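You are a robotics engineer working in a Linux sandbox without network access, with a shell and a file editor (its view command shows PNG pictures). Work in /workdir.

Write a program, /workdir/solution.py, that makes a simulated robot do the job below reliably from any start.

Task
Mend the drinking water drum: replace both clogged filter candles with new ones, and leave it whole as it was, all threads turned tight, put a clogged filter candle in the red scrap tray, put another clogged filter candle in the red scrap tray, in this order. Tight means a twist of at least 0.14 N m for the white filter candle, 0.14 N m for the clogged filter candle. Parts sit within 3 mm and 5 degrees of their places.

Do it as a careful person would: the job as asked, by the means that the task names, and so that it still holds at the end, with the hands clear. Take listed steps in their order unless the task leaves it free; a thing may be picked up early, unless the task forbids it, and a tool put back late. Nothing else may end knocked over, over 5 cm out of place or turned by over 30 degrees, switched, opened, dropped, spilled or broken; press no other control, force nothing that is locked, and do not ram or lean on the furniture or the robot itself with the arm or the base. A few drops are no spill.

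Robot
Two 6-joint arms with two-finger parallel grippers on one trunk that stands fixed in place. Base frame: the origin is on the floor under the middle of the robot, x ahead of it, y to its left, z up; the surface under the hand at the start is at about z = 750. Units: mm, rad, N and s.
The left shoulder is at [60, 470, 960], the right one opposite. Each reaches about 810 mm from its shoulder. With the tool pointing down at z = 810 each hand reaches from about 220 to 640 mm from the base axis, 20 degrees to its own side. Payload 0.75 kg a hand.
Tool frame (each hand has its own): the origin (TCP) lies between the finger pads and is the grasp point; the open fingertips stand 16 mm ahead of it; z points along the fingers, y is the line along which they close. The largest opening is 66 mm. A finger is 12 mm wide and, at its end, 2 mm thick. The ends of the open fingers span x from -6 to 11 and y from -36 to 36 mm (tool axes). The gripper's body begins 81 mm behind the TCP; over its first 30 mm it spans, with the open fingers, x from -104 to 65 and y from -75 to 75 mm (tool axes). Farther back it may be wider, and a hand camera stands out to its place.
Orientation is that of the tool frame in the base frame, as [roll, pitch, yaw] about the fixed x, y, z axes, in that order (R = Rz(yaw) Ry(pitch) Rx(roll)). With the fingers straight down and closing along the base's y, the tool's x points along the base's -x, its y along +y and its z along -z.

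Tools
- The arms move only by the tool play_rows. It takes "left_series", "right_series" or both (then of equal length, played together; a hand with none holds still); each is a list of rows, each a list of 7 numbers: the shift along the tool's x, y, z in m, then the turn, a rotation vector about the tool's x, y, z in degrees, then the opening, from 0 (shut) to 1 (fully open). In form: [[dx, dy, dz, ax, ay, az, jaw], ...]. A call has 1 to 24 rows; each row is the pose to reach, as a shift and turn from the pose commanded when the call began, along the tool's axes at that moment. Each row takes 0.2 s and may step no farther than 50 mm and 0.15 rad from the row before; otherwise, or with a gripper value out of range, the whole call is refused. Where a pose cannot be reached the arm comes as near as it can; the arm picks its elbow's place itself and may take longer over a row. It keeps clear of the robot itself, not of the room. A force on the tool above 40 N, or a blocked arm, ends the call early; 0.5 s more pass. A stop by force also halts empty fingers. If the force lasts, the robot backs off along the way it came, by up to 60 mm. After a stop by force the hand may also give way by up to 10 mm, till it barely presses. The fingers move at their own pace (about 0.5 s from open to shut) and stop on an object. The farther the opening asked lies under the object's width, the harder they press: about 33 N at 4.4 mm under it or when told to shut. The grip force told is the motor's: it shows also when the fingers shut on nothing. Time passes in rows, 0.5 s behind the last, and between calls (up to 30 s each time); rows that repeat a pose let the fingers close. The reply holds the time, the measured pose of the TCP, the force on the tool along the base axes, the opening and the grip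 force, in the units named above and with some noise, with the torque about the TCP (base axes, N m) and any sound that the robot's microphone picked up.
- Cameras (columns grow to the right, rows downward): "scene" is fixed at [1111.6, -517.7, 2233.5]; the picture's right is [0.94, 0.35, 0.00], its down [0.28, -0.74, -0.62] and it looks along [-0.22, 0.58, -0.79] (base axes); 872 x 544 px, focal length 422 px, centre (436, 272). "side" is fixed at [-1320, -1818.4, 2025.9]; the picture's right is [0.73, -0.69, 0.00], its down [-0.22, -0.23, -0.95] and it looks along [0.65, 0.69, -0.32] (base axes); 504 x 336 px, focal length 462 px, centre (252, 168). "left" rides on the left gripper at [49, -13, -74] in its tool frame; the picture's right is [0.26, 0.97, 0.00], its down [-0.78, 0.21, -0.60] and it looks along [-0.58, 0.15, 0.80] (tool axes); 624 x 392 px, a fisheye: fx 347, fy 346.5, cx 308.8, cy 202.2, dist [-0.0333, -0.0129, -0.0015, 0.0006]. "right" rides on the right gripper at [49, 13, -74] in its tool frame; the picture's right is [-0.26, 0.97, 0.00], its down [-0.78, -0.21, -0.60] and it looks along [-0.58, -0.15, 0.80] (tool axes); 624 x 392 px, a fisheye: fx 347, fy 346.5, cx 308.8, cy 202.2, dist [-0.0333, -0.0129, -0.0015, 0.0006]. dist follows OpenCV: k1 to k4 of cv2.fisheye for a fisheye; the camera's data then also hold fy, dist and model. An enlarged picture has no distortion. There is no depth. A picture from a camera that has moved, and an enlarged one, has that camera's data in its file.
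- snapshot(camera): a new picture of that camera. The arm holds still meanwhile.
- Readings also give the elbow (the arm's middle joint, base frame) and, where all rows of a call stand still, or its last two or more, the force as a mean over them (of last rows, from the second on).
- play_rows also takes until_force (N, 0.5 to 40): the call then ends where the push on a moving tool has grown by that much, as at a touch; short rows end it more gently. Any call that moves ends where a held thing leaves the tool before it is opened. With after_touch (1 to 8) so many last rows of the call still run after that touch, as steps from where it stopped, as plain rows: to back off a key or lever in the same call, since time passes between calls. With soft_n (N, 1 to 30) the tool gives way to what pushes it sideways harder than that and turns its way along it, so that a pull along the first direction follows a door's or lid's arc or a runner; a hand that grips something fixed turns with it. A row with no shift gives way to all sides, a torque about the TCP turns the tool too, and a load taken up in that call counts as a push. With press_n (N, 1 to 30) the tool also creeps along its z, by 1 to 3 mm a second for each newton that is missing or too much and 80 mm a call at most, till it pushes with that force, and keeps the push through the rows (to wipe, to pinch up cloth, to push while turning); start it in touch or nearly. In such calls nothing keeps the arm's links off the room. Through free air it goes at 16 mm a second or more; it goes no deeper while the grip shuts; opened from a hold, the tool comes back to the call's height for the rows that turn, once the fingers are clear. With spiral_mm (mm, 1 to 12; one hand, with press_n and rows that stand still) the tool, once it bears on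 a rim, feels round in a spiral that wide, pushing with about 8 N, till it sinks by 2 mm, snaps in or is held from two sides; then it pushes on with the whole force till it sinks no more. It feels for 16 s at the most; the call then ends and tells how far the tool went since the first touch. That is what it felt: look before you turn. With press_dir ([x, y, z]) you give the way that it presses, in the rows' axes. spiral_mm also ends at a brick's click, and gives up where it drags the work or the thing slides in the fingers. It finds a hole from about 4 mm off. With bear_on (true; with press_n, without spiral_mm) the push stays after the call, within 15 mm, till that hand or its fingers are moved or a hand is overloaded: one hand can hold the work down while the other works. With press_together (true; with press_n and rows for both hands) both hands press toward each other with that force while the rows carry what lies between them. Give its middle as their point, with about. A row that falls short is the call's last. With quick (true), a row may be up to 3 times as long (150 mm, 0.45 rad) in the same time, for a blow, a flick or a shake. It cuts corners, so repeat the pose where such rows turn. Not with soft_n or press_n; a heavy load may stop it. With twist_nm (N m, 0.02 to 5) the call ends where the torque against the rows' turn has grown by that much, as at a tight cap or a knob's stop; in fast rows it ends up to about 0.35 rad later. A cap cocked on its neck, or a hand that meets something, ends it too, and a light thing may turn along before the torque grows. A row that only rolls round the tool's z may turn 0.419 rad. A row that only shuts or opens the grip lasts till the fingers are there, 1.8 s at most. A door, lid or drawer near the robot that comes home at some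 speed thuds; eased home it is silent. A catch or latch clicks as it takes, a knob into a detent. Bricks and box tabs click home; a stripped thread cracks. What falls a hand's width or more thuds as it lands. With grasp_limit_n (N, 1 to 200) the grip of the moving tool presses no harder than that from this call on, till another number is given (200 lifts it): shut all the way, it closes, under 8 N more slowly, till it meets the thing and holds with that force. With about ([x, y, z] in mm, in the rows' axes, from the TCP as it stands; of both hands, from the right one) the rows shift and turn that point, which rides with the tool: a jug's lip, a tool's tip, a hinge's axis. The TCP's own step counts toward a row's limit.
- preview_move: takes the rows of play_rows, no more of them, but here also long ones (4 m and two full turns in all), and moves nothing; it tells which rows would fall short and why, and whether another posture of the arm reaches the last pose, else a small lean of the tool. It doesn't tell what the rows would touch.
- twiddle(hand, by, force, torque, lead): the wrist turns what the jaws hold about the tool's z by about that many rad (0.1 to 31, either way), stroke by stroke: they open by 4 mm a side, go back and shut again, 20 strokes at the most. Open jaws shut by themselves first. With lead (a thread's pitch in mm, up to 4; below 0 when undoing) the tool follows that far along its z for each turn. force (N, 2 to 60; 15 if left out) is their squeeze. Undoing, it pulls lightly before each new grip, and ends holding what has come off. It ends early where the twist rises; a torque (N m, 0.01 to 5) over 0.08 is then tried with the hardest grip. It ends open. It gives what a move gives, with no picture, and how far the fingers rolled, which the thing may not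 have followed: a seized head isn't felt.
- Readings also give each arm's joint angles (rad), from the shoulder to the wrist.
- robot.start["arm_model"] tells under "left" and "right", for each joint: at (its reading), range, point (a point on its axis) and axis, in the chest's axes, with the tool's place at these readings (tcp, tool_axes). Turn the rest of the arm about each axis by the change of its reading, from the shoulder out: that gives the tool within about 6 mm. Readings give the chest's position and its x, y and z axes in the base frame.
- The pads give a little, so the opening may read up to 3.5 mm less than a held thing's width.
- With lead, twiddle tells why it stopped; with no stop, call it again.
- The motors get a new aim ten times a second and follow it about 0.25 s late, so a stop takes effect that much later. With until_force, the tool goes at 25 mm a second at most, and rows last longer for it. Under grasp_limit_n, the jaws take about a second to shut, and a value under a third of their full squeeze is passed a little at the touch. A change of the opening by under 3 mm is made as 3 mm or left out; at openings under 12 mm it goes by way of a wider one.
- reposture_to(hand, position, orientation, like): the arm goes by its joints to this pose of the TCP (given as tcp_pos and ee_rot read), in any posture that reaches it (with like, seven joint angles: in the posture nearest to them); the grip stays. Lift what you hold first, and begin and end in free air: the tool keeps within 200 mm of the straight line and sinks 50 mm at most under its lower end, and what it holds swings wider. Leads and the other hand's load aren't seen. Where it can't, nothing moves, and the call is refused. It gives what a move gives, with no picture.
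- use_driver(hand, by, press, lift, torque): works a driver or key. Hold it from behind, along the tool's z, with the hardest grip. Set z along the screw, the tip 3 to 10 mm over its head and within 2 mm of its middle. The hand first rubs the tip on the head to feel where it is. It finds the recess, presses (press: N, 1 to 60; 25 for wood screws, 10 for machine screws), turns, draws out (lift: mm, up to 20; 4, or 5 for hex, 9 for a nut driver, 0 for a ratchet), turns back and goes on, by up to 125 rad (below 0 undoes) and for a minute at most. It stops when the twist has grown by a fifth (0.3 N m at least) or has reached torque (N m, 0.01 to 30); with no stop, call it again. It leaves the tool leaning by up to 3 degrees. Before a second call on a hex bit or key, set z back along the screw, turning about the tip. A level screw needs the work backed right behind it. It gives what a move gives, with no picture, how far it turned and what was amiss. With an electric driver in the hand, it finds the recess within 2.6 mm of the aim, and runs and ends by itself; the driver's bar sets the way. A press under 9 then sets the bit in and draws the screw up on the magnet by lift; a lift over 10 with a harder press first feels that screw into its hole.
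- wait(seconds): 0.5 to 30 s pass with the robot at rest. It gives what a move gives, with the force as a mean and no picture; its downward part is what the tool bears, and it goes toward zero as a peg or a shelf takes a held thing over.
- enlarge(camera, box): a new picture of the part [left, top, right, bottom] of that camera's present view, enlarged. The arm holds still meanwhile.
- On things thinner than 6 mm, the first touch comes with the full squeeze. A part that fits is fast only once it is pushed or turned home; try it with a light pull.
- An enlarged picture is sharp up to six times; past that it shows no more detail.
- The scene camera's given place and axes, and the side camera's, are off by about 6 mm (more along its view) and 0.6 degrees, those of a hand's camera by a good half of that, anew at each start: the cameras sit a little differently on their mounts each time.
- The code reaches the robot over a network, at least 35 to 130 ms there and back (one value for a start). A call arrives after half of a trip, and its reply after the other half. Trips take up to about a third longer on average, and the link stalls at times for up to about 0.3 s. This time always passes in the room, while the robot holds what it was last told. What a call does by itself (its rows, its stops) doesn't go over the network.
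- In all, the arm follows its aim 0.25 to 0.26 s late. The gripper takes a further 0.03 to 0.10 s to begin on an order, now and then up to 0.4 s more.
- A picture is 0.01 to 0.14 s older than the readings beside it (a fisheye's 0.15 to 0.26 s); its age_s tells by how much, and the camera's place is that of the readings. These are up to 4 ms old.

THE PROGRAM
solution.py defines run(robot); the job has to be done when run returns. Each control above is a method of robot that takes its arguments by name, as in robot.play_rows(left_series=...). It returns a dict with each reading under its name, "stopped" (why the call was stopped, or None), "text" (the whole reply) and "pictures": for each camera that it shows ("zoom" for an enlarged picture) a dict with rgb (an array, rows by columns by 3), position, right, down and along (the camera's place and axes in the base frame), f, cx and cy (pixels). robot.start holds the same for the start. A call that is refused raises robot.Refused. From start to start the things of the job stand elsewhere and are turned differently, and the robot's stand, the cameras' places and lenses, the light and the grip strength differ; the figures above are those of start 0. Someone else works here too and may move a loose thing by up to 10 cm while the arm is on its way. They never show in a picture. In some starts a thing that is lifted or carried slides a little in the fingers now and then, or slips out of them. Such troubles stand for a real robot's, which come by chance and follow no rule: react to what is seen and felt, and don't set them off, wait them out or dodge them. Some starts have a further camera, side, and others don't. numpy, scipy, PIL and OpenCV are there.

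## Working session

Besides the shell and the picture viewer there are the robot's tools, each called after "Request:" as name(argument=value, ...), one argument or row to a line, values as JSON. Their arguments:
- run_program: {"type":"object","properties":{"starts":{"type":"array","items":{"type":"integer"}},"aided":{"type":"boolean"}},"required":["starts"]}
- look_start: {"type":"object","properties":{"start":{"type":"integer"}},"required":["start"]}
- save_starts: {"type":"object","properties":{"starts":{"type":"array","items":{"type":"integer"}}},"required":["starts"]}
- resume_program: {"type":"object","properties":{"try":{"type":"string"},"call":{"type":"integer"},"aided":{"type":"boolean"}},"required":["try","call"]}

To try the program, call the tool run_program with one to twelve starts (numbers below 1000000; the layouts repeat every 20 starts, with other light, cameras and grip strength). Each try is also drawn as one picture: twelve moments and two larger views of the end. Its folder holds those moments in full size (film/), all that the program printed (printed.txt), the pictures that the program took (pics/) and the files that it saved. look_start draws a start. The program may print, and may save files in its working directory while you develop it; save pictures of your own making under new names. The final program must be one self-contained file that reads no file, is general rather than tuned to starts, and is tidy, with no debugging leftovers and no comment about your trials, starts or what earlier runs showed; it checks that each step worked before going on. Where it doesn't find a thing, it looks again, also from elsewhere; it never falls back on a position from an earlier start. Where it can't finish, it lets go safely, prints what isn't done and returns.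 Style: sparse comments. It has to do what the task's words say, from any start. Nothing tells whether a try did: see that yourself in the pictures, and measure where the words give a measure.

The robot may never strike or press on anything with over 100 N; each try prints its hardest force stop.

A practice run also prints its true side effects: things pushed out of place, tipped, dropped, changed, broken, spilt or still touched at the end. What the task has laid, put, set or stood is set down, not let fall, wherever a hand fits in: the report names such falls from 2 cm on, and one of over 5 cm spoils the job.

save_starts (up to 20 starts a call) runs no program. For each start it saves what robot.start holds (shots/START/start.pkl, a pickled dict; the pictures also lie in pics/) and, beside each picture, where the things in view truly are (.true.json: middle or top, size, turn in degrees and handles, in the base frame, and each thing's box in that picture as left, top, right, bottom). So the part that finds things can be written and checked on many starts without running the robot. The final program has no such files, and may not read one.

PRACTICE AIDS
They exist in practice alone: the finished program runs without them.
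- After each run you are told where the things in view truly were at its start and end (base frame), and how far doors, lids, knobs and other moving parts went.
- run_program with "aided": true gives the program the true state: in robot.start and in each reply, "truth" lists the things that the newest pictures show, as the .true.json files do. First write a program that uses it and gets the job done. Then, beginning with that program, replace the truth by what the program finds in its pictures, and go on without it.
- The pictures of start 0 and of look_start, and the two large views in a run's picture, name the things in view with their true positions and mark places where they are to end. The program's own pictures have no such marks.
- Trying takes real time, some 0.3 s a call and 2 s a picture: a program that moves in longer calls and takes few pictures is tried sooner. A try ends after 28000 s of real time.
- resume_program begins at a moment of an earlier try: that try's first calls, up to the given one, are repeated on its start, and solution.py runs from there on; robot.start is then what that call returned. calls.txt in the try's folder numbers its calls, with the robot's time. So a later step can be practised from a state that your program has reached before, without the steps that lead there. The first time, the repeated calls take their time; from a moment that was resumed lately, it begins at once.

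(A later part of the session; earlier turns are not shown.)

```bash
cd /workdir && cat src/room.py src/survey.py
```

```text
class Room:
    """What the arms have to keep clear of, and ways that do so."""

    PARKED = np.array([0.3, -0.45, 1.4, 0, 1.5, 0])

    def __init__(self, robot):
        self.robot = robot
        self.arms = self.left, self.right = Arm(self, 'left'), Arm(self, 'right')
        self.fixtures = [Block(np.eye(4), (-300, -700, 0), (200, 700, 835))]
        self.fixtures += [Block(pose(arm.chain.shoulder), (-100, -70, -200), (70, 70, 40)) for arm in self.arms]
        self.furniture = [Block(np.eye(4), (200, -900, 0), (1500, 900, 1000))]
        self.things = []
        self.dice, self.failures = np.random.default_rng(0), 0

    def holder(self, thing):
        return next((arm for arm in self.arms if arm.held is thing), None)

    def other(self, arm):
        return self.right if arm is self.left else self.left

    def placed(self):
        """The loose things, the held ones at their present places."""
        for arm in self.arms:
            if arm.held:
                arm.held.T = arm.T @ arm.hold
        return list(self.things)

    def check_loads(self):
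        for arm in self.arms:
            if arm.held and arm.width < arm.held.GRIP - 14:
                thing, arm.held = arm.held, None
                thing.T, thing.lost, thing.fallen = arm.T @ arm.hold, True, True
                thing.T[2, 3] += BOARD + 25 - thing.middle[2]
                raise Trouble(f'the {thing.name} slipped out of the {arm.side} hand')

    def distances(self, points, skip=()):
        things = [t for t in self.fixtures + self.furniture + self.things if t not in skip and not self.holder(t)]
        return np.min([t.distance(apply(inv(t.T), points)) for t in things], axis=0)

    def gaps(self, arm, postures, skip=()):
        """How far each of an arm's balls is from anything, in each of these postures."""
        centres, radii = zip(*map(arm.balls, postures))
        points = np.vstack(centres)
        d = np.minimum(points[:, 2] - BOARD, self.distances(points, skip))
        other = self.other(arm)
        if other not in skip:
            apart = other.distance(points, other.q, other.held not in skip)
            if apart.min() < 90:
                # The robot stops where the readings, right or wrong, bring its hands together.
                read = np.vstack([arm.balls(q - arm.offset)[0] for q in postures]) - arm.error[12:]
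                apart = np.minimum(apart, other.distance(read + other.error[12:], other.raw, False) - 5)
            d = np.minimum(d, apart)
        return d.reshape(len(postures), -1) - radii

    def rate(self, arm, poses, skip=(), least=-3):
        """The cost of going straight through these poses, and the posture to begin with."""
        stretch, first = min(arm.chain.stretch(T) for T in poses), arm.solve(poses[0])
        path = [first]
        for T in poses[1:]:
            if path[-1] is not None:
                path += arm.line(T, 60, path[-1]) or [None]
        if stretch < 6 or path[-1] is None:
            return np.inf, None
        bend = min(q[4] for q in path)
        limit = min(abs(q - arm.offset - arm.chain.limits).min() for q in path)
        gaps = self.gaps(arm, path, skip).min(0)
        if bend < 0.2 or limit < 0.05 or gaps.min() < least:
            return np.inf, None
        cost = 2 * np.sum(np.maximum(1 - gaps / 25, 0) ** 2) + 3 * max(1 - stretch / 40, 0) ** 2
        cost += 3 * max(1 - bend / 0.7, 0) ** 2 + max(1 - limit / 0.3, 0) + 2 * max(-3 - gaps.min(), 0)
        return cost + 0.25 * abs(first[3]) + 0.05 * norm(first - arm.q), first

    def whim(self):
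        """A random cost, so that a step that has failed is tried another way."""
        return self.dice.random() * self.failures

    def choose(self, arm, options, skip=(), least=-3):
        """The best of some (cost, poses): the first posture and the poses."""
        found, other = [], self.other(arm)
        if not other.held:
            self.park(other)
        for cost, poses in sorted(((cost + self.whim(), poses) for cost, poses in options), key=lambda o: o[0]):
            if len(found) >= 80 or any(cost >= total for total, _, _ in found):
                break
            extra, q = self.rate(arm, poses, skip, least)
            if q is not None:
                found.append((cost + extra, q, poses))
        if not found:
            raise OutOfReach(f'the {arm.side} hand has no room or reach')
        return min(found, key=lambda f: f[0])[1:]

    def go(self, arm, q):
        """Takes an arm to a posture, by way of raised ones where something is in between."""
        def slack(route):
            """The clearance beyond what is wanted, which is less close to the two ends."""
            path = np.vstack([np.linspace(a, b, int(abs(b - a).max() / 0.06) + 2) for a, b in zip([start] + route, route)])
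            tcp, gaps = np.array([arm.chain.fk(v)[:3, 3] for v in path]), self.gaps(arm, path).min(1)
            wanted = np.minimum(*(gaps[k] - 3 + 0.3 * norm(tcp - tcp[k], axis=1) for k in (0, -1)))
            return np.min(gaps - np.minimum(wanted, 30))

        def raised(q, by):
            q = np.clip(q - [0, by, 0, 0, 0, 0], *(arm.chain.limits + arm.offset + [[0.1], [-0.1]]))
            return [q] if (arm.chain.frames(q)[1][:3, 3] - arm.chain.shoulder) @ heading(q[0]) > 80 else []

        def drawn(q, by):
            return (arm.line(backed(arm.chain.fk(q), by * 250), 200, q) or [])[-1:]

        start, routes = arm.q, [[q]]
        for by in (0.12, 0.25, 0.45):
            firsts, lasts = ([[], raised(v, by), drawn(v, by)] for v in (start, q))
            middles = [[], raised((start + q) / 2, by)]
            routes += [a + b + c + [q] for a, b, c in itertools.product(firsts, middles, lasts) if a or b or c]
        route = next((r for r in sorted(routes, key=len) if slack(r) >= 0), None) or max(routes, key=slack)
        if slack(route) < -15:
            raise Trouble(f'the {arm.side} hand has no free way')
        for posture in route:
            if abs(posture - arm.q).max() > 0.008:
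                arm.sweep(posture)

    def park(self, arm):
        if abs(arm.q - self.PARKED).max() > 0.15:
            self.go(arm, self.PARKED)


def calibrate(arms, fits):
    """Finds the arms' errors and the places of standing things that agree best with the pictures.

    Returns how badly each fit agrees with them.
    """
    things = list(dict.fromkeys(fit.thing for fit in fits))
    views = list(dict.fromkeys(fit.view for fit in fits))
    standing, weights = loose(100, 0.1, 0.7, 20), []
    for fit in fits:
        lever = np.eye(6)
        lever[:3, 3:] = np.cross(np.eye(3), apply(fit.T, fit.thing.MIDDLE) - fit.view.eye).T
        noise = lever @ loose(1.2, 0.2)
        values, vectors = np.linalg.eigh(fit.information @ np.linalg.inv(np.eye(6) + noise @ noise.T @ fit.information))
        weights.append(np.sqrt(np.maximum(values, 0))[:, None] * vectors.T)
    seen = [inv(fit.view.T) @ fit.T @ pose(fit.thing.MIDDLE) for fit in fits]

    def unpack(x):
        places = {t: nudged(t.resting(), standing @ d) for t, d in zip(things, x[30:].reshape(-1, 6))}
        return dict(zip(arms, x[:30].reshape(2, 15) * Arm.ERROR)), places

    def misfits(x):
        errors, places = unpack(x)
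        back = {view: view.T @ inv(view.arm.camera(view.joints, errors[view.arm])) for view in views}
        return np.array([w @ gap(f.view.T @ T, back[f.view] @ places[f.thing] @ pose(f.thing.MIDDLE))
                         for f, T, w in zip(fits, seen, weights)])

    x = np.r_[np.ravel([arm.error / Arm.ERROR for arm in arms]), np.zeros(6 * len(things))]
    for tolerance in (1e4, 300, 100, 30, 15):
        r = misfits(x)
        J = np.array([(misfits(x + 1e-3 * e) - r).ravel() * 1e3 for e in np.eye(len(x))])
        trust = np.repeat(1 / (1 + np.sum(r ** 2, axis=1) / tolerance), 6)
        x = x - np.linalg.solve(J * trust @ J.T + np.eye(len(x)), J * trust @ r.ravel() + x)
    r = np.sum(misfits(x) ** 2, axis=1)
    errors, places = unpack(x)
    for arm in arms:
        arm.correct(errors[arm])
    for thing in things:
        thing.T = places[thing]
    return r


class Bench(Room):
    """The things of the job, and the ways to find them and keep them in sight."""

    HELD = loose(3, 2.5)

    def __init__(self, robot):
        super().__init__(robot)
        self.new, self.clogged = ([Candle(new), Candle(new)] for new in (True, False))
        self.lid = Lid(pose((self.left.chain.shoulder[0] + 400, 250, BOARD + 150)))
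        self.tray = Tray(pose((self.right.chain.shoulder[0] + 400, -250, BOARD)))
        self.drum = Drum(np.eye(4), self.clogged)
        self.things = [self.lid, self.tray, self.drum, *self.new]
        self.board, self.calibrated = np.eye(4), False

    def track(self, view, thing, spread=None):
        """Brings a thing's pose up to date with a view; tells whether it was seen."""
        arm = self.holder(thing)
        if spread is None:
            spread = self.HELD if arm else thing.SPREAD
        fit = view.track(thing, thing.T if arm else thing.resting(), spread)
        if arm and fit.support > 0.32 and norm(apply(fit.T, thing.MIDDLE) - thing.middle) < 2:
            fit.sure = True
        if arm and not fit.sure:
            slides = itertools.product(range(-16, 17, 8), range(-24, 25, 8), rad(range(-48, 49, 8)))
            fit = view.find(thing, [arm.T @ pose((x, 0, z), rot(a * Y)) @ arm.hold for x, z, a in slides], 0) or fit
        if fit.sure:
            thing.T = fit.T
            if arm:
                arm.hold = inv(arm.T) @ fit.T
        return fit.sure

    def see(self, arm, *things, spread=None):
        view = arm.look()
        for thing in things:
            if not self.track(view, thing, spread):
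                thing.lost = not self.holder(thing)
                raise Trouble(f'the {thing.name} was not seen at its place')

    def look_at(self, arm, thing, distance, aside=(0, 0, 0), swing=0.0):
        point, options = thing.middle + aside, []
        for lean, turn, roll in itertools.product((0.15, 0.4, 0.65, 0.9), (0, -0.5, 0.5), (0, -1, 1)):
            T = arm.aim(point, distance, downward(arm.azimuth(point) + swing + turn, lean, roll))
            if arm.solve(T) is not None:
                options.append((lean + 0.3 * abs(turn) + 0.2 * abs(roll) + 4 * arm.hidden(thing, T), [T]))
        self.go(arm, self.choose(arm, options, least=30)[0])
        return arm.look()

    def seek(self, thing, view=None, distance=330):
        """Searches a view for a thing, then looks for it from more and more places, with either empty hand."""
        spots = [((0, 0, 0), 0), ((0, 0, 0), 0.9)] + [(200 * heading(a), 0) for a in rad([90, -90, 0, 180])]
        arms = sorted((arm for arm in self.arms if not arm.held), key=lambda arm: norm(thing.p - arm.chain.shoulder))
        fit = view and view.find(thing, thing.guesses(view))
        for arm, (aside, swing) in itertools.product(arms, spots):
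            if fit:
                break
            with contextlib.suppress(OutOfReach):
                view = self.look_at(arm, thing, distance + 70 * any(aside), aside, swing)
                fit = view.find(thing, thing.guesses(view))
        if not fit:
            raise Trouble(f'the {thing.name} cannot be found')
        thing.T, thing.lost = fit.T, False
        if self.calibrated:
            self.track(fit.view, thing)
        return fit

    def viewpoints(self, arm, point, count=6):
        """Postures that look at a point and differ as much as they can."""
        postures = []
        for _ in range(4000):
            distance, lean, azimuth, roll = self.dice.uniform((230, 0, -np.pi, -np.pi), (330, 0.8, np.pi, np.pi))
            T = arm.aim(point, distance, downward(azimuth, lean, roll))
            q = arm.solve(T, 0.15)
            if q is not None and q[4] > 0.4 and abs(q[3]) < 1.6 and arm.chain.stretch(T) > 15:
                postures += [q] * int(self.gaps(arm, [q]).min() > 60)
            if len(postures) >= 80:
                break
        chosen = postures[:1]
        while len(chosen) < min(count, len(postures)):
            chosen.append(max(postures, key=lambda q: min(norm((q - c) * [2, 2, 2, 1, 1.5, 0.6]) for c in chosen)))
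        return sorted(chosen, key=lambda q: q[5])

    def lay_out(self):
        """Places the board by its candle holder, with the leaflet that stands on it."""
        self.new.sort(key=lambda candle: candle.p[1])
        a, b = (candle.middle for candle in self.new)
        self.board = pose((*(a + b)[:2] / 2, BOARD), rot((bearing(b - a) - np.pi / 2) * Z))
        self.furniture = [Block(self.board, (-35, -80, 0), (35, 80, 16)),
                          Block(self.board @ pose((314, 0, 0), rot(rad(30) * Y)), (0, 74, -200), (200, 494, 305))]
        self.drum.T = pose((*self.lid.p[:2], BOARD), self.board[:3, :3] @ rot(np.pi / 2 * Z))

    def survey(self):
        """Finds the things, and learns the arms' errors from views of them."""
        for thing in self.things:
            thing.lost = True
        fits = [self.seek(self.lid, distance=400), self.seek(self.tray, distance=400)]
        for candle in self.new:
            candle.T = Candle.at(self.tray.middle - 100 * X, 0, 0)
            fits.append(self.seek(candle, fits[-1].view, 400))
        for candle in self.new:
            candle.T = Candle.at((*candle.middle[:2], BOARD + 71), 0, 0)
        self.lay_out()
        views = list(dict.fromkeys(fit.view for fit in fits))
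        for arm, near, far, point in ((self.right, self.tray, self.lid, self.tray.middle - 40 * X),
                                      (self.left, self.lid, self.tray, self.lid.middle)):
            self.park(self.other(arm))
            shots = []
            for q in self.viewpoints(arm, point):
                self.go(arm, q)
                shots.append((arm.look(), near))
            with contextlib.suppress(OutOfReach):
                shots.append((self.look_at(arm, far, 400), far))
            views += [view for view, _ in shots]
            fits += filter(None, (view.find(t, [shifted(t.resting(), h * Z) for h in (-15, 0, 15)], 80) for view, t in shots))
        for _ in range(2):
            calibrate(self.arms, fits)
            for view in views:
                view.T = view.arm.camera(view.joints, view.arm.error)
            fits = [view.match(t, t.T, loose(3, 0.7)) for view in views for t in (self.lid, self.tray, *self.new)]
            fits = [fit for fit in fits if fit.sure]
        agreeing = [fit for fit, misfit in zip(fits, calibrate(self.arms, fits)) if misfit < 30]
        for arm in self.arms:
            if len({fit.view for fit in agreeing if fit.view.arm is arm}) < 6:
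                raise Trouble(f'the views of the {arm.side} hand do not agree')
        self.lay_out()
        self.calibrated = True
```

```bash
cd /workdir && cat src/things.py src/vision.py
```

```text
BOARD = 759.0
PLAIN, BLUE, RED, KNOB, RIM = range(5)


def box_distance(points, low, high):
    d = np.maximum(low - points, points - high)
    return norm(np.maximum(d, 0), axis=1) + np.minimum(d.max(1), 0)


def tube_distance(points, inner, outer, height):
    return box_distance(np.c_[norm(points[:, :2], axis=1), points[:, 2]], (inner or -outer, 0), (outer, height))


def stroke(points, along, outward, tint):
    """Rows of an outline: a point, the step to the next one, the way outward and the tint inside."""
    return np.c_[points, np.broadcast_to(along, points.shape), np.broadcast_to(outward, points.shape),
                 np.full(len(points), tint)]


def moved(T, outline):
    R = T[:3, :3].T
    return np.c_[apply(T, outline[:, :3]), outline[:, 3:6] @ R, outline[:, 6:9] @ R, outline[:, 9]]


def ring(z, r, tint=PLAIN, slope=(0, 1)):
    angles = np.linspace(0, 2 * np.pi, 240, endpoint=False)
    out = np.c_[np.cos(angles), np.sin(angles), 0 * angles]
    return stroke(r * out + z * Z, np.cross(Z, out) * r * angles[1], slope[0] * Z + slope[1] * out, tint)


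def turned(profile, eye, tint=PLAIN):
    """The outline of a convex turned body with these corners (z, radius), as seen from the eye."""
    corners = np.array([(profile[0][0], 0), *profile, (profile[-1][0], 0)], float)
    normals = unit(np.diff(corners, axis=0)[:, ::-1] * (-1, 1))
    parts = []
    for k, ((z, r), end) in enumerate(zip(corners[1:-1], corners[2:])):
        rim = ring(z, r, tint, normals[k] + normals[k + 1])
        facing = [np.sum(ring(z, r, tint, n)[:, 6:9] * (eye - rim[:, :3]), axis=1) > 0 for n in normals[k:k + 2]]
        parts.append(rim[facing[0] != facing[1]])
        nz, nr = normals[k + 1]
        cosine = (r * nr - nz * (eye[2] - z)) / (nr * norm(eye[:2]) + 1e-9)
        for sign in (1, -1) if abs(cosine) < 1 else ():
            out = heading(bearing(eye) + sign * np.arccos(cosine))
            line = np.linspace(r * out + z * Z, end[1] * out + end[0] * Z, int(norm(end - (z, r))) + 2)
            parts.append(stroke(line[1:], line[1] - line[0], nr * out + nz * Z, tint))
    return np.vstack(parts)


def behind(points, eye, low, high, radius):
    """Which points an upright cylinder hides."""
    d = eye - points
    a, b = np.sort(np.clip((np.array([[low], [high]]) - points[:, 2]) / (d[:, 2] + 1e-9), 0, 1), axis=0)
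    t = np.clip(-np.sum(points[:, :2] * d[:, :2], axis=1) / (np.sum(d[:, :2] ** 2, axis=1) + 1e-9), a, b)
    return (b > a) & (norm(points[:, :2] + t[:, None] * d[:, :2], axis=1) < radius)


def loose(shift, turn, lift=None, spin=None):
    """A spread of so many mm and degrees; along and about the upright they may differ."""
    return np.diag([shift, shift, shift if lift is None else lift, *rad([turn, turn, turn if spin is None else spin])])


class Thing:
    """Its distance, hides and outline work in its own frame T."""

    LEVELS, SPREAD = [BOARD], loose(4, 0.5, 1.5, 2)

    def __init__(self, T):
        self.T, self.lost, self.fallen = T, True, False

    @property
    def p(self):
        return self.T[:3, 3]

    @property
    def middle(self):
        return apply(self.T, self.MIDDLE)

    def hides(self, points, eye):
        return np.zeros(len(points), bool)

    def resting(self):
        """The nearest pose in which it stands level."""
        height = min(self.LEVELS, key=lambda z: abs(z - self.p[2]))
        return pose((*self.middle[:2], height), rot(bearing(self.T[:3, 0]) * Z))

    def guesses(self, view):
        steps = range(-210, 211, 70)
        return [pose((self.p[0] + x, self.p[1] + y, z), self.resting()[:3, :3])
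                for x, y, z in itertools.product(steps, steps, self.LEVELS)]

    def admits(self, fit):
        return True


class Block(Thing):
    def __init__(self, T, low, high):
        self.T, self.lost, self.low, self.high = T, False, low, high

    def distance(self, points):
        return box_distance(points, self.low, self.high)


class Candle(Thing):
    """Its frame lies on its top, with z toward the stem."""

    LENGTH, GRIP, MIDDLE, SPREAD = 127.0, 45.0, 60.0 * Z, loose(3, 2)
    THREAD, PITCH = 8 * np.pi, 1.75
    BODY = [(0.5, 5.0), (2.5, 14.2), (8.4, 20.9), (17.4, 23.5), (101.5, 23.5)]
    COLLAR = [(101.5, 25.9), (114.5, 25.9)]
    CORES = [(2.7, 9, 14.0), (8.6, 18, 20.7), (17.4, 101.5, 23.3), (102, 114, 25.4)]
    BALLS = np.array([(0, 0, 22, 24), (0, 0, 48, 24), (0, 0, 74, 24), (0, 0, 100, 25), (0, 0, 119, 8)])

    def __init__(self, new):
        super().__init__(np.eye(4))
        self.new, self.name = new, 'new candle' if new else 'clogged candle'
        self.undone = 0.0

    @staticmethod
    def at(middle, azimuth, lean):
        return backed(pose(middle, downward(azimuth, lean)), Candle.MIDDLE[2])

    def distance(self, points):
        return tube_distance(points, 0, 25, self.LENGTH)

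    def hides(self, points, eye):
        return np.any([behind(points, eye, *core) for core in self.CORES], axis=0)

    def outline(self, eye):
        body, foot = turned(self.BODY, eye), ring(*self.BODY[-1], BLUE, (-1, -0.01))
        return np.vstack([body[body[:, 2] < 100.5], foot, turned(self.COLLAR, eye, BLUE)])

    def resting(self):
        return self.T

    def guesses(self, view):
        """Poses with the collar at a blue patch: standing or lying, and after a fall also propped up or in the drum."""
        ways = [(24, 0), (24, 90)]
        if self.fallen:
            ways += [(28, 65), (70, 115), (52, 0), (52, 20), (52, 40), (52, 65), (50, 90)]
        drums = [t for t in view.others if isinstance(t, Drum) and not t.lost]
        spots = [(p, lean) for height, lean in ways for p in view.blobs(BLUE, BOARD + height)
                 if all(drum.distance(apply(inv(drum.T), [p]))[0] > 8 for drum in drums)]
        return [backed(pose(p, downward(a, rad(lean))), 108) for p, lean in spots
                for a in rad(range(0, 360, 15) if lean else [0])]

    def has_colour(self, view, T):
        colours = view.sample(apply(T, np.outer(range(15, 80, 4), Z))[None])[0][0]
        red, _, blue = colours[np.argsort(-colours.sum(1))[:6]].mean(0) + 5
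        return (np.log(red / blue) < 0.45) == self.new

    def admits(self, fit):
        rivals = [t.T for t in fit.view.others if isinstance(t, Candle) and t is not self and not t.lost]
        rivals += [t.T @ T for t in fit.view.others if isinstance(t, Drum) and not t.lost for _, T in t.parts()]
        return (self.has_colour(fit.view, fit.T) and fit.share(BLUE) > 0.3
                and all(norm(apply(T, self.MIDDLE) - apply(fit.T, self.MIDDLE)) > 35 for T in rivals))


class Lid(Thing):
    name = 'lid'
    RADIUS, EDGE, GRIP, MIDDLE, LEVELS = 114.0, 11.2, 31.0, 10.0 * Z, [BOARD, BOARD + 150]
    SPREAD = loose(4, 1.5, 2, 2)
    HANDLE = [(31.9, 15.6), (42.4, 15.6), (43.9, 14.0)]
    BALLS = np.c_[ring(8, RADIUS - 8)[::10, :3], np.full(24, 8)]

    def distance(self, points):
        return np.minimum(tube_distance(points, 0, self.RADIUS, 22), tube_distance(points, 0, 16, 44))

    def hides(self, points, eye):
        return behind(points, eye, 0, self.EDGE - 1, self.RADIUS - 2) | behind(points, eye, 9, 20, 60)

    def outline(self, eye):
        return np.vstack([ring(self.EDGE, self.RADIUS), turned(self.HANDLE, eye, KNOB)])

    def admits(self, fit):
        return fit.share(KNOB) > 0.4


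class Drum(Thing):
    name = 'drum'
    RADIUS, BORE, HEIGHT, FLOOR, GRIP, MIDDLE = 113.3, 108.5, 158.0, 26.0, Candle.GRIP, 158.0 * Z

    def __init__(self, T, candles):
        super().__init__(T)
        self.candles = list(candles)

    def seat(self, k):
        """The pose of the candle in a socket; for an empty one, of a candle that is screwed home."""
        candle = self.candles[k]
        rise = np.clip(candle.undone, 0, candle.THREAD) / (2 * np.pi) * candle.PITCH if candle else 0
        return pose((100 * k - 50, 0, 153.5 + rise), downward(0))

    def parts(self):
        return [(candle, self.seat(k)) for k, candle in enumerate(self.candles) if candle]

    def distance(self, points):
        return np.min([tube_distance(points, self.BORE, self.RADIUS, self.HEIGHT),
                       tube_distance(points, 0, self.RADIUS, self.FLOOR),
                       *(candle.distance(apply(inv(T), points)) for candle, T in self.parts())], axis=0)

    def hides(self, points, eye):
        d = eye - points
        mouth = points + d * ((self.HEIGHT - points[:, 2]) / d[:, 2])[:, None]
        inside = norm(points[:, :2], axis=1) < self.BORE - 1
        hidden = np.where(inside, (points[:, 2] < self.HEIGHT) & (norm(mouth[:, :2], axis=1) > self.BORE - 1),
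                          behind(points, eye, 0, self.HEIGHT - 0.5, self.RADIUS))
        for candle, T in self.parts():
            hidden |= candle.hides(apply(inv(T), points), apply(inv(T), eye))
        return hidden

    def outline(self, eye):
        candles = [moved(T, candle.outline(apply(inv(T), eye))) for candle, T in self.parts()]
        return np.vstack([ring(self.HEIGHT, self.RADIUS, RIM), ring(self.HEIGHT, self.BORE, RIM), *candles])

    def guesses(self, view):
        places = view.scan(self, super().guesses(view))[:2]
        alike = all(self.candles) and self.candles[0].new == self.candles[1].new
        return [T @ pose(R=rot(a * Z)) for T in places for a in rad(np.arange(-84, 90 if alike else 276, 6))]

    def admits(self, fit):
        return fit.share(PLAIN) > 0.38 and all(candle.has_colour(fit.view, fit.T @ T) for candle, T in self.parts())


class Tray(Thing):
    name = 'red scrap tray'
    HALF, HEIGHT, FLOOR, MIDDLE = np.array([84.4, 108.3]), 55.0, 4.0, 55.0 * Z

    def distance(self, points):
        wall = abs(box_distance(points[:, :2], 2 - self.HALF, self.HALF - 2)) - 2
        return box_distance(np.c_[wall, points[:, 2]], (-200, -200), (0, self.HEIGHT))

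    def outline(self, eye):
        parts = []
        for out in (X, Y, -X, -Y):
            along, side = np.cross(Z, out), out * np.r_[self.HALF, 0]
            half = abs(along[:2]) @ self.HALF - 22
            height, outward = (3, out - Z) if (eye - side) @ out > 0 else (self.HEIGHT, out + Z)
            parts.append(stroke(side + height * Z + np.outer(np.arange(-half, half), along), along, outward, RED))
        return np.vstack(parts)

    def guesses(self, view):
        spots = view.blobs(RED, BOARD + 30)[:3]
        return super().guesses(view) + [pose(p - 30 * Z, rot(a * Z)) for p in spots for a in rad(np.arange(-90, 90, 10))]


def camera_pose(picture):
    axes = np.c_[picture['right'], picture['down'], picture['along']]
    return pose(picture['position'], Rotation.from_matrix(axes).as_matrix())


class View:
    """A picture, the place that it was taken from, and what is in the way."""

    def __init__(self, picture, T, screens=(), others=()):
        self.lens, self.T, self.others = picture, T, others
        self.rgb = cv2.GaussianBlur(picture['rgb'].astype(np.float32), (0, 0), 0.9)
        self.open = np.pad(np.ones(np.subtract(self.rgb.shape[:2], 8), np.uint8), 4)
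        for points in screens:
            cv2.fillConvexPoly(self.open, cv2.convexHull(self.pixels(points).astype(np.int32)), 0)

    @property
    def eye(self):
        return self.T[:3, 3]

    def bend(self, angle):
        """How far from the picture's centre a ray falls, in focal lengths."""
        if self.lens.get('model') != 'fisheye':
            return np.tan(np.minimum(angle, 1.5))
        return angle * np.polyval([*self.lens['dist'][::-1], 1], np.minimum(angle, 1.3) ** 2)

    def pixels(self, points):
        p, lens = apply(inv(self.T), points), self.lens
        r = norm(p[..., :2], axis=-1, keepdims=True) + 1e-9
        spot = p[..., :2] / r * self.bend(np.arctan2(r, p[..., 2:]))
        return spot * (lens['f'], lens.get('fy', lens['f'])) + (lens['cx'], lens['cy'])

    def rays(self, pixels):
        lens, angles = self.lens, np.linspace(0, 1.3, 200)
        spot = (np.asarray(pixels, float) - (lens['cx'], lens['cy'])) / (lens['f'], lens.get('fy', lens['f']))
        angle = np.interp(norm(spot, axis=-1, keepdims=True), self.bend(angles), angles)
        return np.concatenate([unit(spot) * np.sin(angle), np.cos(angle)], axis=-1) @ self.T[:3, :3].T

    def sample(self, points):
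        """The colours at a grid of points, and which of them are in sight."""
        at = self.pixels(points).astype(np.float32)
        return (cv2.remap(self.rgb, at, None, cv2.INTER_LINEAR, borderMode=cv2.BORDER_REPLICATE),
                cv2.remap(self.open, at, None, cv2.INTER_NEAREST) > 0)

    def spot(self, pixel, height):
        ray = self.rays(pixel)
        return self.eye + ray * (height - self.eye[2]) / min(ray[2], -0.1)

    def blobs(self, tint, height):
        """Where the largest patches of a tint lie, if they are at this height."""
        mask = (tinted(self.rgb, tint) > 0.5) * self.open
        _, _, stats, centres = cv2.connectedComponentsWithStats(cv2.dilate(mask, np.ones((7, 7))))
        return [self.spot(centres[k], height) for k in np.argsort(-stats[:, 4])[:8] if k and stats[k, 4] > 90]

    def outline(self, thing, T, whole=False):
        """Evenly spread points of a thing's outline in sight, a pixel's step outward at each, and the tints."""
        eye = apply(inv(T), self.eye)
        rows = thing.outline(eye)
        rows = moved(T, rows[~thing.hides(rows[:, :3], eye)])
        for other in () if whole else self.others:
            if other is not thing and not other.lost:
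                back = inv(other.T)
                rows = rows[~other.hides(apply(back, rows[:, :3]), apply(back, self.eye))]
        ray = rows[:, :3] - self.eye
        pixel = norm(ray, axis=1, keepdims=True) / self.lens['f']
        across = np.cross(rows[:, 3:6], unit(ray)) / pixel
        keep = np.diff(np.floor(np.cumsum(norm(across, axis=1)) / 5), prepend=0) > 0
        keep &= whole | self.sample(np.r_[rows[:, :3], [self.eye]][None])[1][0, :-1]
        across = unit(across) * np.sign(np.sum(across * rows[:, 6:9], axis=1, keepdims=True)) * pixel
        return rows[keep, :3], across[keep], rows[keep, 9]

    def edges(self, points, steps, tints, reach):
        """How clear an edge there is at each pixel across an outline, and its exact place."""
        s = np.arange(-reach - 3, reach + 4)
        aside = unit(np.cross(steps, points - self.eye)) * norm(steps, axis=1, keepdims=True)
        lines = points[:, None] + s[:, None] * steps[:, None]
        (a, _), (b, seen), (c, _) = (self.sample(lines + k * aside[:, None]) for k in (-1.5, 0, 1.5))
        line = (a + b + c) / 3
        slope = norm(line[:, 4:-2] - line[:, 2:-4], axis=2)
        skew = norm(a - c, axis=2)[:, 3:-3] * 2 / 3
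        contrast = np.maximum(slope - skew, 0) / (line[:, 3:-3].mean(2) + 70)
        clear = contrast ** 2 / (contrast ** 2 + 0.06 ** 2) * seen[:, 3:-3]
        for tint in (BLUE, RED):
            shade = tinted(line, tint)
            rise = np.maximum(shade[:, 1:-5], shade[:, :-6]) - np.minimum(shade[:, 5:-1], shade[:, 6:])
            clear[tints == tint] *= np.clip(0.3 + rise * 1.5, 0.3, 1)[tints == tint]
        before, after = np.roll(slope, 1, axis=1), np.roll(slope, -1, axis=1)
        clear[(slope <= before) | (slope < after)] = 0
        clear[:, [0, -1]] = 0
        return clear, s[3:-3] + np.clip((before - after) / (2 * (before + after - 2 * slope) - 1e-6), -0.5, 0.5)

    def match(self, thing, T, spread):
        """Fits a thing's outline near a pose; the columns of spread are its likely errors."""
        middle = pose(thing.MIDDLE)
        prior, x, fit = T @ middle, np.zeros(spread.shape[1]), Fit(self, thing, T)
        for widths in ((5, 3, 2, 1.3), (3, 2, 1.3), (1.3, 1)):
            points, steps, tints = self.outline(thing, fit.T)
            if len(points) < 12:
                return Fit(self, thing, T)
            normals = steps / np.sum(steps ** 2, axis=1, keepdims=True)
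            J = np.c_[normals, np.cross(points - apply(fit.T, thing.MIDDLE), normals)]
            A, rows = J @ spread, np.arange(len(points))
            reach = int(np.clip(3 * norm(A, axis=1).max(), 10, 70)) if widths[0] == 5 else 12
            clear, place = self.edges(points, steps, tints, reach)
            tries = np.random.default_rng(0).normal(size=(2000 if widths[0] == 5 else 1, len(x))) * 1.3
            tries[0] = 0
            for width in widths:
                mass, pull = (gaussian_filter1d(v, width, mode='constant') * width * 2.5 for v in (clear, clear * place))
                for _ in range(3):
                    at = np.clip(np.rint(tries @ A.T).astype(int) + reach, 0, 2 * reach)
                    score = np.minimum(mass[rows, at], 1).sum(1) - np.sum((x + tries) ** 2, axis=1)
                    best = np.argsort(-score)[:60]
                    m, p = mass[rows, at[best]] + 1e-9, pull[rows, at[best]]
                    weight = m / (m + 0.3) / 2
                    H = (A.T * weight[:, None]) @ A + np.eye(len(x))
                    tries = np.linalg.solve(H, ((weight * p / m) @ A - x)[..., None])[..., 0]
            x = x + tries[0]
            hits = np.minimum(m[0] * 1.2, 1)
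            fit = Fit(self, thing, nudged(prior, spread @ x) @ inv(middle), J.T * weight[0] @ J, hits, tints)
        return fit

    def track(self, thing, T, spread):
        """A fit near a pose, or farther off where that is clearly better."""
        fit = self.match(thing, T, spread)
        if fit.support < 0.72:
            far = self.match(thing, self.match(thing, T, 3 * spread).T, spread)
            if far.support > fit.support + 0.08:
                return far
        return fit

    def scan(self, thing, guesses, radius=40):
        """The likeliest poses of a thing within a level shift of some guesses."""
        slopes = cv2.Sobel(self.rgb, -1, 1, 0) + 1j * cv2.Sobel(self.rgb, -1, 0, 1)
        grain = np.sum(slopes ** 2, 2) / (np.sum(abs(slopes) ** 2, 2) + (0.2 * (self.rgb.mean(2) + 70)) ** 2) * self.open
        grain = cv2.GaussianBlur(np.dstack([grain.real, grain.imag]).astype(np.float32), (0, 0), 2.5)
        found = []
        for T in guesses:
            points, steps, _ = self.outline(thing, T, whole=True)
            if len(points) < 12:
                continue
            points, steps = (v[::len(points) // 50 + 1] for v in (points, steps))
            across = (self.pixels(points + steps) - self.pixels(points)) @ (1, 1j)
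            step = max(norm(steps, axis=1).mean() * 4, radius / 20)
            line = np.arange(-radius, radius + step, step)
            shifts = np.array(list(itertools.product(line, line, [0])))
            seen = cv2.remap(grain, self.pixels(points + shifts[:, None]).astype(np.float32), None, cv2.INTER_LINEAR)
            score = np.mean((seen @ (1, 1j) * np.exp(-2j * np.angle(across))).real, axis=1)
            found.append((score.max(), shifted(T, shifts[score.argmax()])))
        best = []
        for _, T in sorted(found, key=lambda f: -f[0]):
            if len(best) < 8 and all(norm(gap(T, B) * [1, 1, 0.3, 60, 60, 60]) > 15 for B in best):
                best.append(T)
        return best

    def find(self, thing, guesses, radius=40):
        """The best fit of a thing around some guesses, or None."""
        fits = [self.match(thing, T, loose(6, 3)) for T in self.scan(thing, guesses, radius)]
        return max((f for f in fits if f.sure and thing.admits(f)), key=lambda f: f.hits.sum() * f.support, default=None)


class Fit:
    def __init__(self, view, thing, T, information=np.zeros((6, 6)), hits=np.zeros(0), tints=np.zeros(0)):
        self.view, self.thing, self.T = view, thing, T
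        self.information, self.hits, self.tints = information, hits, tints
        self.support = hits.sum() / (len(hits) + 8)
        self.sure = self.support > 0.5

    def share(self, tint):
        return self.hits[self.tints == tint].sum() / (np.sum(self.tints == tint) + 2)


def tinted(rgb, tint):
    """How surely colours are of a tint, from 0 to 1."""
    r, g, b = np.moveaxis(np.log(rgb + 25), -1, 0)
    if tint == BLUE:
        return np.clip((b - r - 0.15) / 0.3, 0, 1)
    return np.clip((r - g - 1.5 * np.maximum(g - b, 0) - 0.15) / 0.3, 0, 1)
```

```bash
cd /workdir && cat w/t.sh w/l.sh; for s in 0 1 11; do echo "=========== $s"; grep -n "DROP\|TROUBLE\|== \|turn " runs/018_start$s/log.txt | cut -c1-170 | head -40; done
```

```text
#!/bin/bash
# t.sh RUN before : context of troubles
grep -v "SNAP" ../runs/$1/log.txt | sed 's/stops so far: [0-9]*, the hardest at [0-9]* N//' | cut -c1-${3:-200} | grep -B${2:-6} "TROUBLE"
#!/bin/bash
# l.sh RUN from to : log between calls
awk -v a=$2 -v b=$3 '/^#/{n=substr($1,2)+0} n>=a && n<=b' ../runs/$1/log.txt | sed 's/stops so far: [0-9]*, the hardest at [0-9]* N//' | cut -c1-${4:-220}
=========== 0
1:== wrapped [] try 0 t0
84:== open_drum [] try 0 t140.7
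109:== find_sockets [] try 0 t197.2
116:== take_out [0] try 0 t206.1
131:     turn True undone 0.21
136:     turn True undone 1.51
201:     turn True undone 26.12
204:     turn True undone 28.42
211:== lay_aside ['clogged0'] try 0 t341.1
212:   DROP [0.3 0.4 0. ]
221:!! TROUBLE the clogged candle slipped out of the left hand ['lay_aside', '_drop', 'check_loads']
222:== lay_aside ['clogged0'] try 1 t347.6
230:     turn True undone 26.13
248:     turn False undone 26.17
254:!! TROUBLE the clogged candle is not free of its thread ['lay_aside', 'fetch', 'take_out']
258:== lay_aside ['clogged0'] try 2 t394.3
259:     turn True undone 26.17
275:     turn True undone 28.45
285:   DROP [-12.   -1.1   0. ]
292:!! TROUBLE the clogged candle slipped out of the left hand ['lay_aside', '_drop', 'check_loads']
293:== lay_aside ['clogged0'] try 3 t425.0
313:!! TROUBLE the left arm was stopped ['lay_aside', 'lay_aside', 'fetch', 'fetch', 'pick_up', 'close_on', 'move', 'follow', 'play', 'ended']
317:== lay_aside ['clogged0'] try 4 t467.6
332:!! TROUBLE the left arm was stopped ['lay_aside', 'lay_aside', 'fetch', 'fetch', 'pick_up', 'close_on', 'move', 'follow', 'play', 'ended']
336:== clear [] try 0 t502.3
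=========== 1
1:== wrapped [] try 0 t0
85:== open_drum [] try 0 t140.9
108:== find_sockets [] try 0 t194.0
115:== take_out [0] try 0 t202.5
129:     turn True undone 0.19
134:     turn True undone 1.5
201:     turn True undone 26.11
204:     turn True undone 28.4
211:== lay_aside ['clogged0'] try 0 t336.9
212:   DROP [0.3 0.5 0. ]
219:!! TROUBLE the clogged candle slipped out of the left hand ['lay_aside', '_drop', 'check_loads']
220:== lay_aside ['clogged0'] try 1 t342.3
235:     turn True undone 26.13
252:     turn False undone 26.22
258:!! TROUBLE the left arm was stopped ['lay_aside', 'fetch', 'take_out', 'move', 'follow', 'play', 'ended']
260:== lay_aside ['clogged0'] try 2 t391.1
265:!! TROUBLE the left hand has no free way ['lay_aside', 'lay_aside', 'fetch', 'fetch', 'hand_over', 'go']
267:== lay_aside ['clogged0'] try 3 t400.6
270:!! TROUBLE the left hand has no free way ['lay_aside', 'lay_aside', 'fetch', 'fetch', 'hand_over', 'go']
272:== lay_aside ['clogged0'] try 4 t409.4
275:!! TROUBLE the left hand has no free way ['lay_aside', 'lay_aside', 'fetch', 'fetch', 'hand_over', 'go']
277:== lay_aside ['clogged0'] try 0 t415.1
280:!! TROUBLE the left hand has no free way ['lay_aside', 'lay_aside', 'fetch', 'fetch', 'hand_over', 'go']
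282:== lay_aside ['clogged0'] try 1 t421.8
285:!! TROUBLE the left hand has no free way ['lay_aside', 'lay_aside', 'fetch', 'fetch', 'hand_over', 'go']
287:== lay_aside ['clogged0'] try 2 t427.1
290:!! TROUBLE the left hand has no free way ['lay_aside', 'lay_aside', 'fetch', 'fetch', 'hand_over', 'go']
292:== lay_aside ['clogged0'] try 3 t433.4
295:!! TROUBLE the left hand has no free way ['lay_aside', 'lay_aside', 'fetch', 'fetch', 'hand_over', 'go']
297:== lay_aside ['clogged0'] try 4 t439.5
300:!! TROUBLE the left hand has no free way ['lay_aside', 'lay_aside', 'fetch', 'fetch', 'hand_over', 'go']
337:    return _att(s,logged,*a)
=========== 11
1:== wrapped [] try 0 t0
82:== open_drum [] try 0 t129.3
107:== find_sockets [] try 0 t185.6
114:== take_out [0] try 0 t193.6
132:     turn True undone 0.19
137:     turn True undone 1.5
201:     turn True undone 26.11
204:     turn True undone 28.41
211:== lay_aside ['clogged0'] try 0 t326.8
212:   DROP [ 1.6 -0.3  0. ]
221:!! TROUBLE the clogged candle slipped out of the left hand ['lay_aside', '_drop', 'check_loads']
222:== lay_aside ['clogged0'] try 1 t332.9
237:     turn True undone 26.13
253:     turn False undone 26.18
262:!! TROUBLE the clogged candle is not free of its thread ['lay_aside', 'fetch', 'take_out']
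266:== lay_aside ['clogged0'] try 2 t389.4
267:     turn True undone 26.18
287:     turn False undone 26.36
293:!! TROUBLE the clogged candle is not free of its thread ['lay_aside', 'fetch', 'take_out']
297:== lay_aside ['clogged0'] try 3 t416.5
298:     turn True undone 26.36
319:     turn False undone 26.56
323:!! TROUBLE the left arm was stopped ['lay_aside', 'fetch', 'take_out', 'move', 'follow', 'play', 'ended']
325:== lay_aside ['clogged0'] try 4 t440.5
332:!! TROUBLE the left arm was stopped ['lay_aside', 'lay_aside', 'fetch', 'fetch', 'hand_over', 'go', 'sweep', 'follow', 'play', 'ended']
334:== lay_aside ['clogged0'] try 0 t454.4
339:!! TROUBLE the left arm was stopped ['lay_aside', 'lay_aside', 'fetch', 'fetch', 'hand_over', 'go', 'sweep', 'follow', 'play', 'ended']
341:== lay_aside ['clogged0'] try 1 t465.4
346:!! TROUBLE the left arm was stopped ['lay_aside', 'lay_aside', 'fetch', 'fetch', 'hand_over', 'go', 'sweep', 'follow', 'play', 'ended']
348:== lay_aside ['clogged0'] try 2 t474.6
354:!! TROUBLE the left arm was stopped ['lay_aside', 'lay_aside', 'fetch', 'fetch', 'hand_over', 'go', 'sweep', 'follow', 'play', 'ended']
356:== lay_aside ['clogged0'] try 3 t490.2
362:!! TROUBLE the left arm was stopped ['lay_aside', 'lay_aside', 'fetch', 'fetch', 'hand_over', 'go', 'sweep', 'follow', 'play', 'ended']
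364:== lay_aside ['clogged0'] try 4 t509.9
370:!! TROUBLE the left arm was stopped ['lay_aside', 'lay_aside', 'fetch', 'fetch', 'hand_over', 'go', 'sweep', 'follow', 'play', 'ended']
419:    return _att(s,logged,*a)
```

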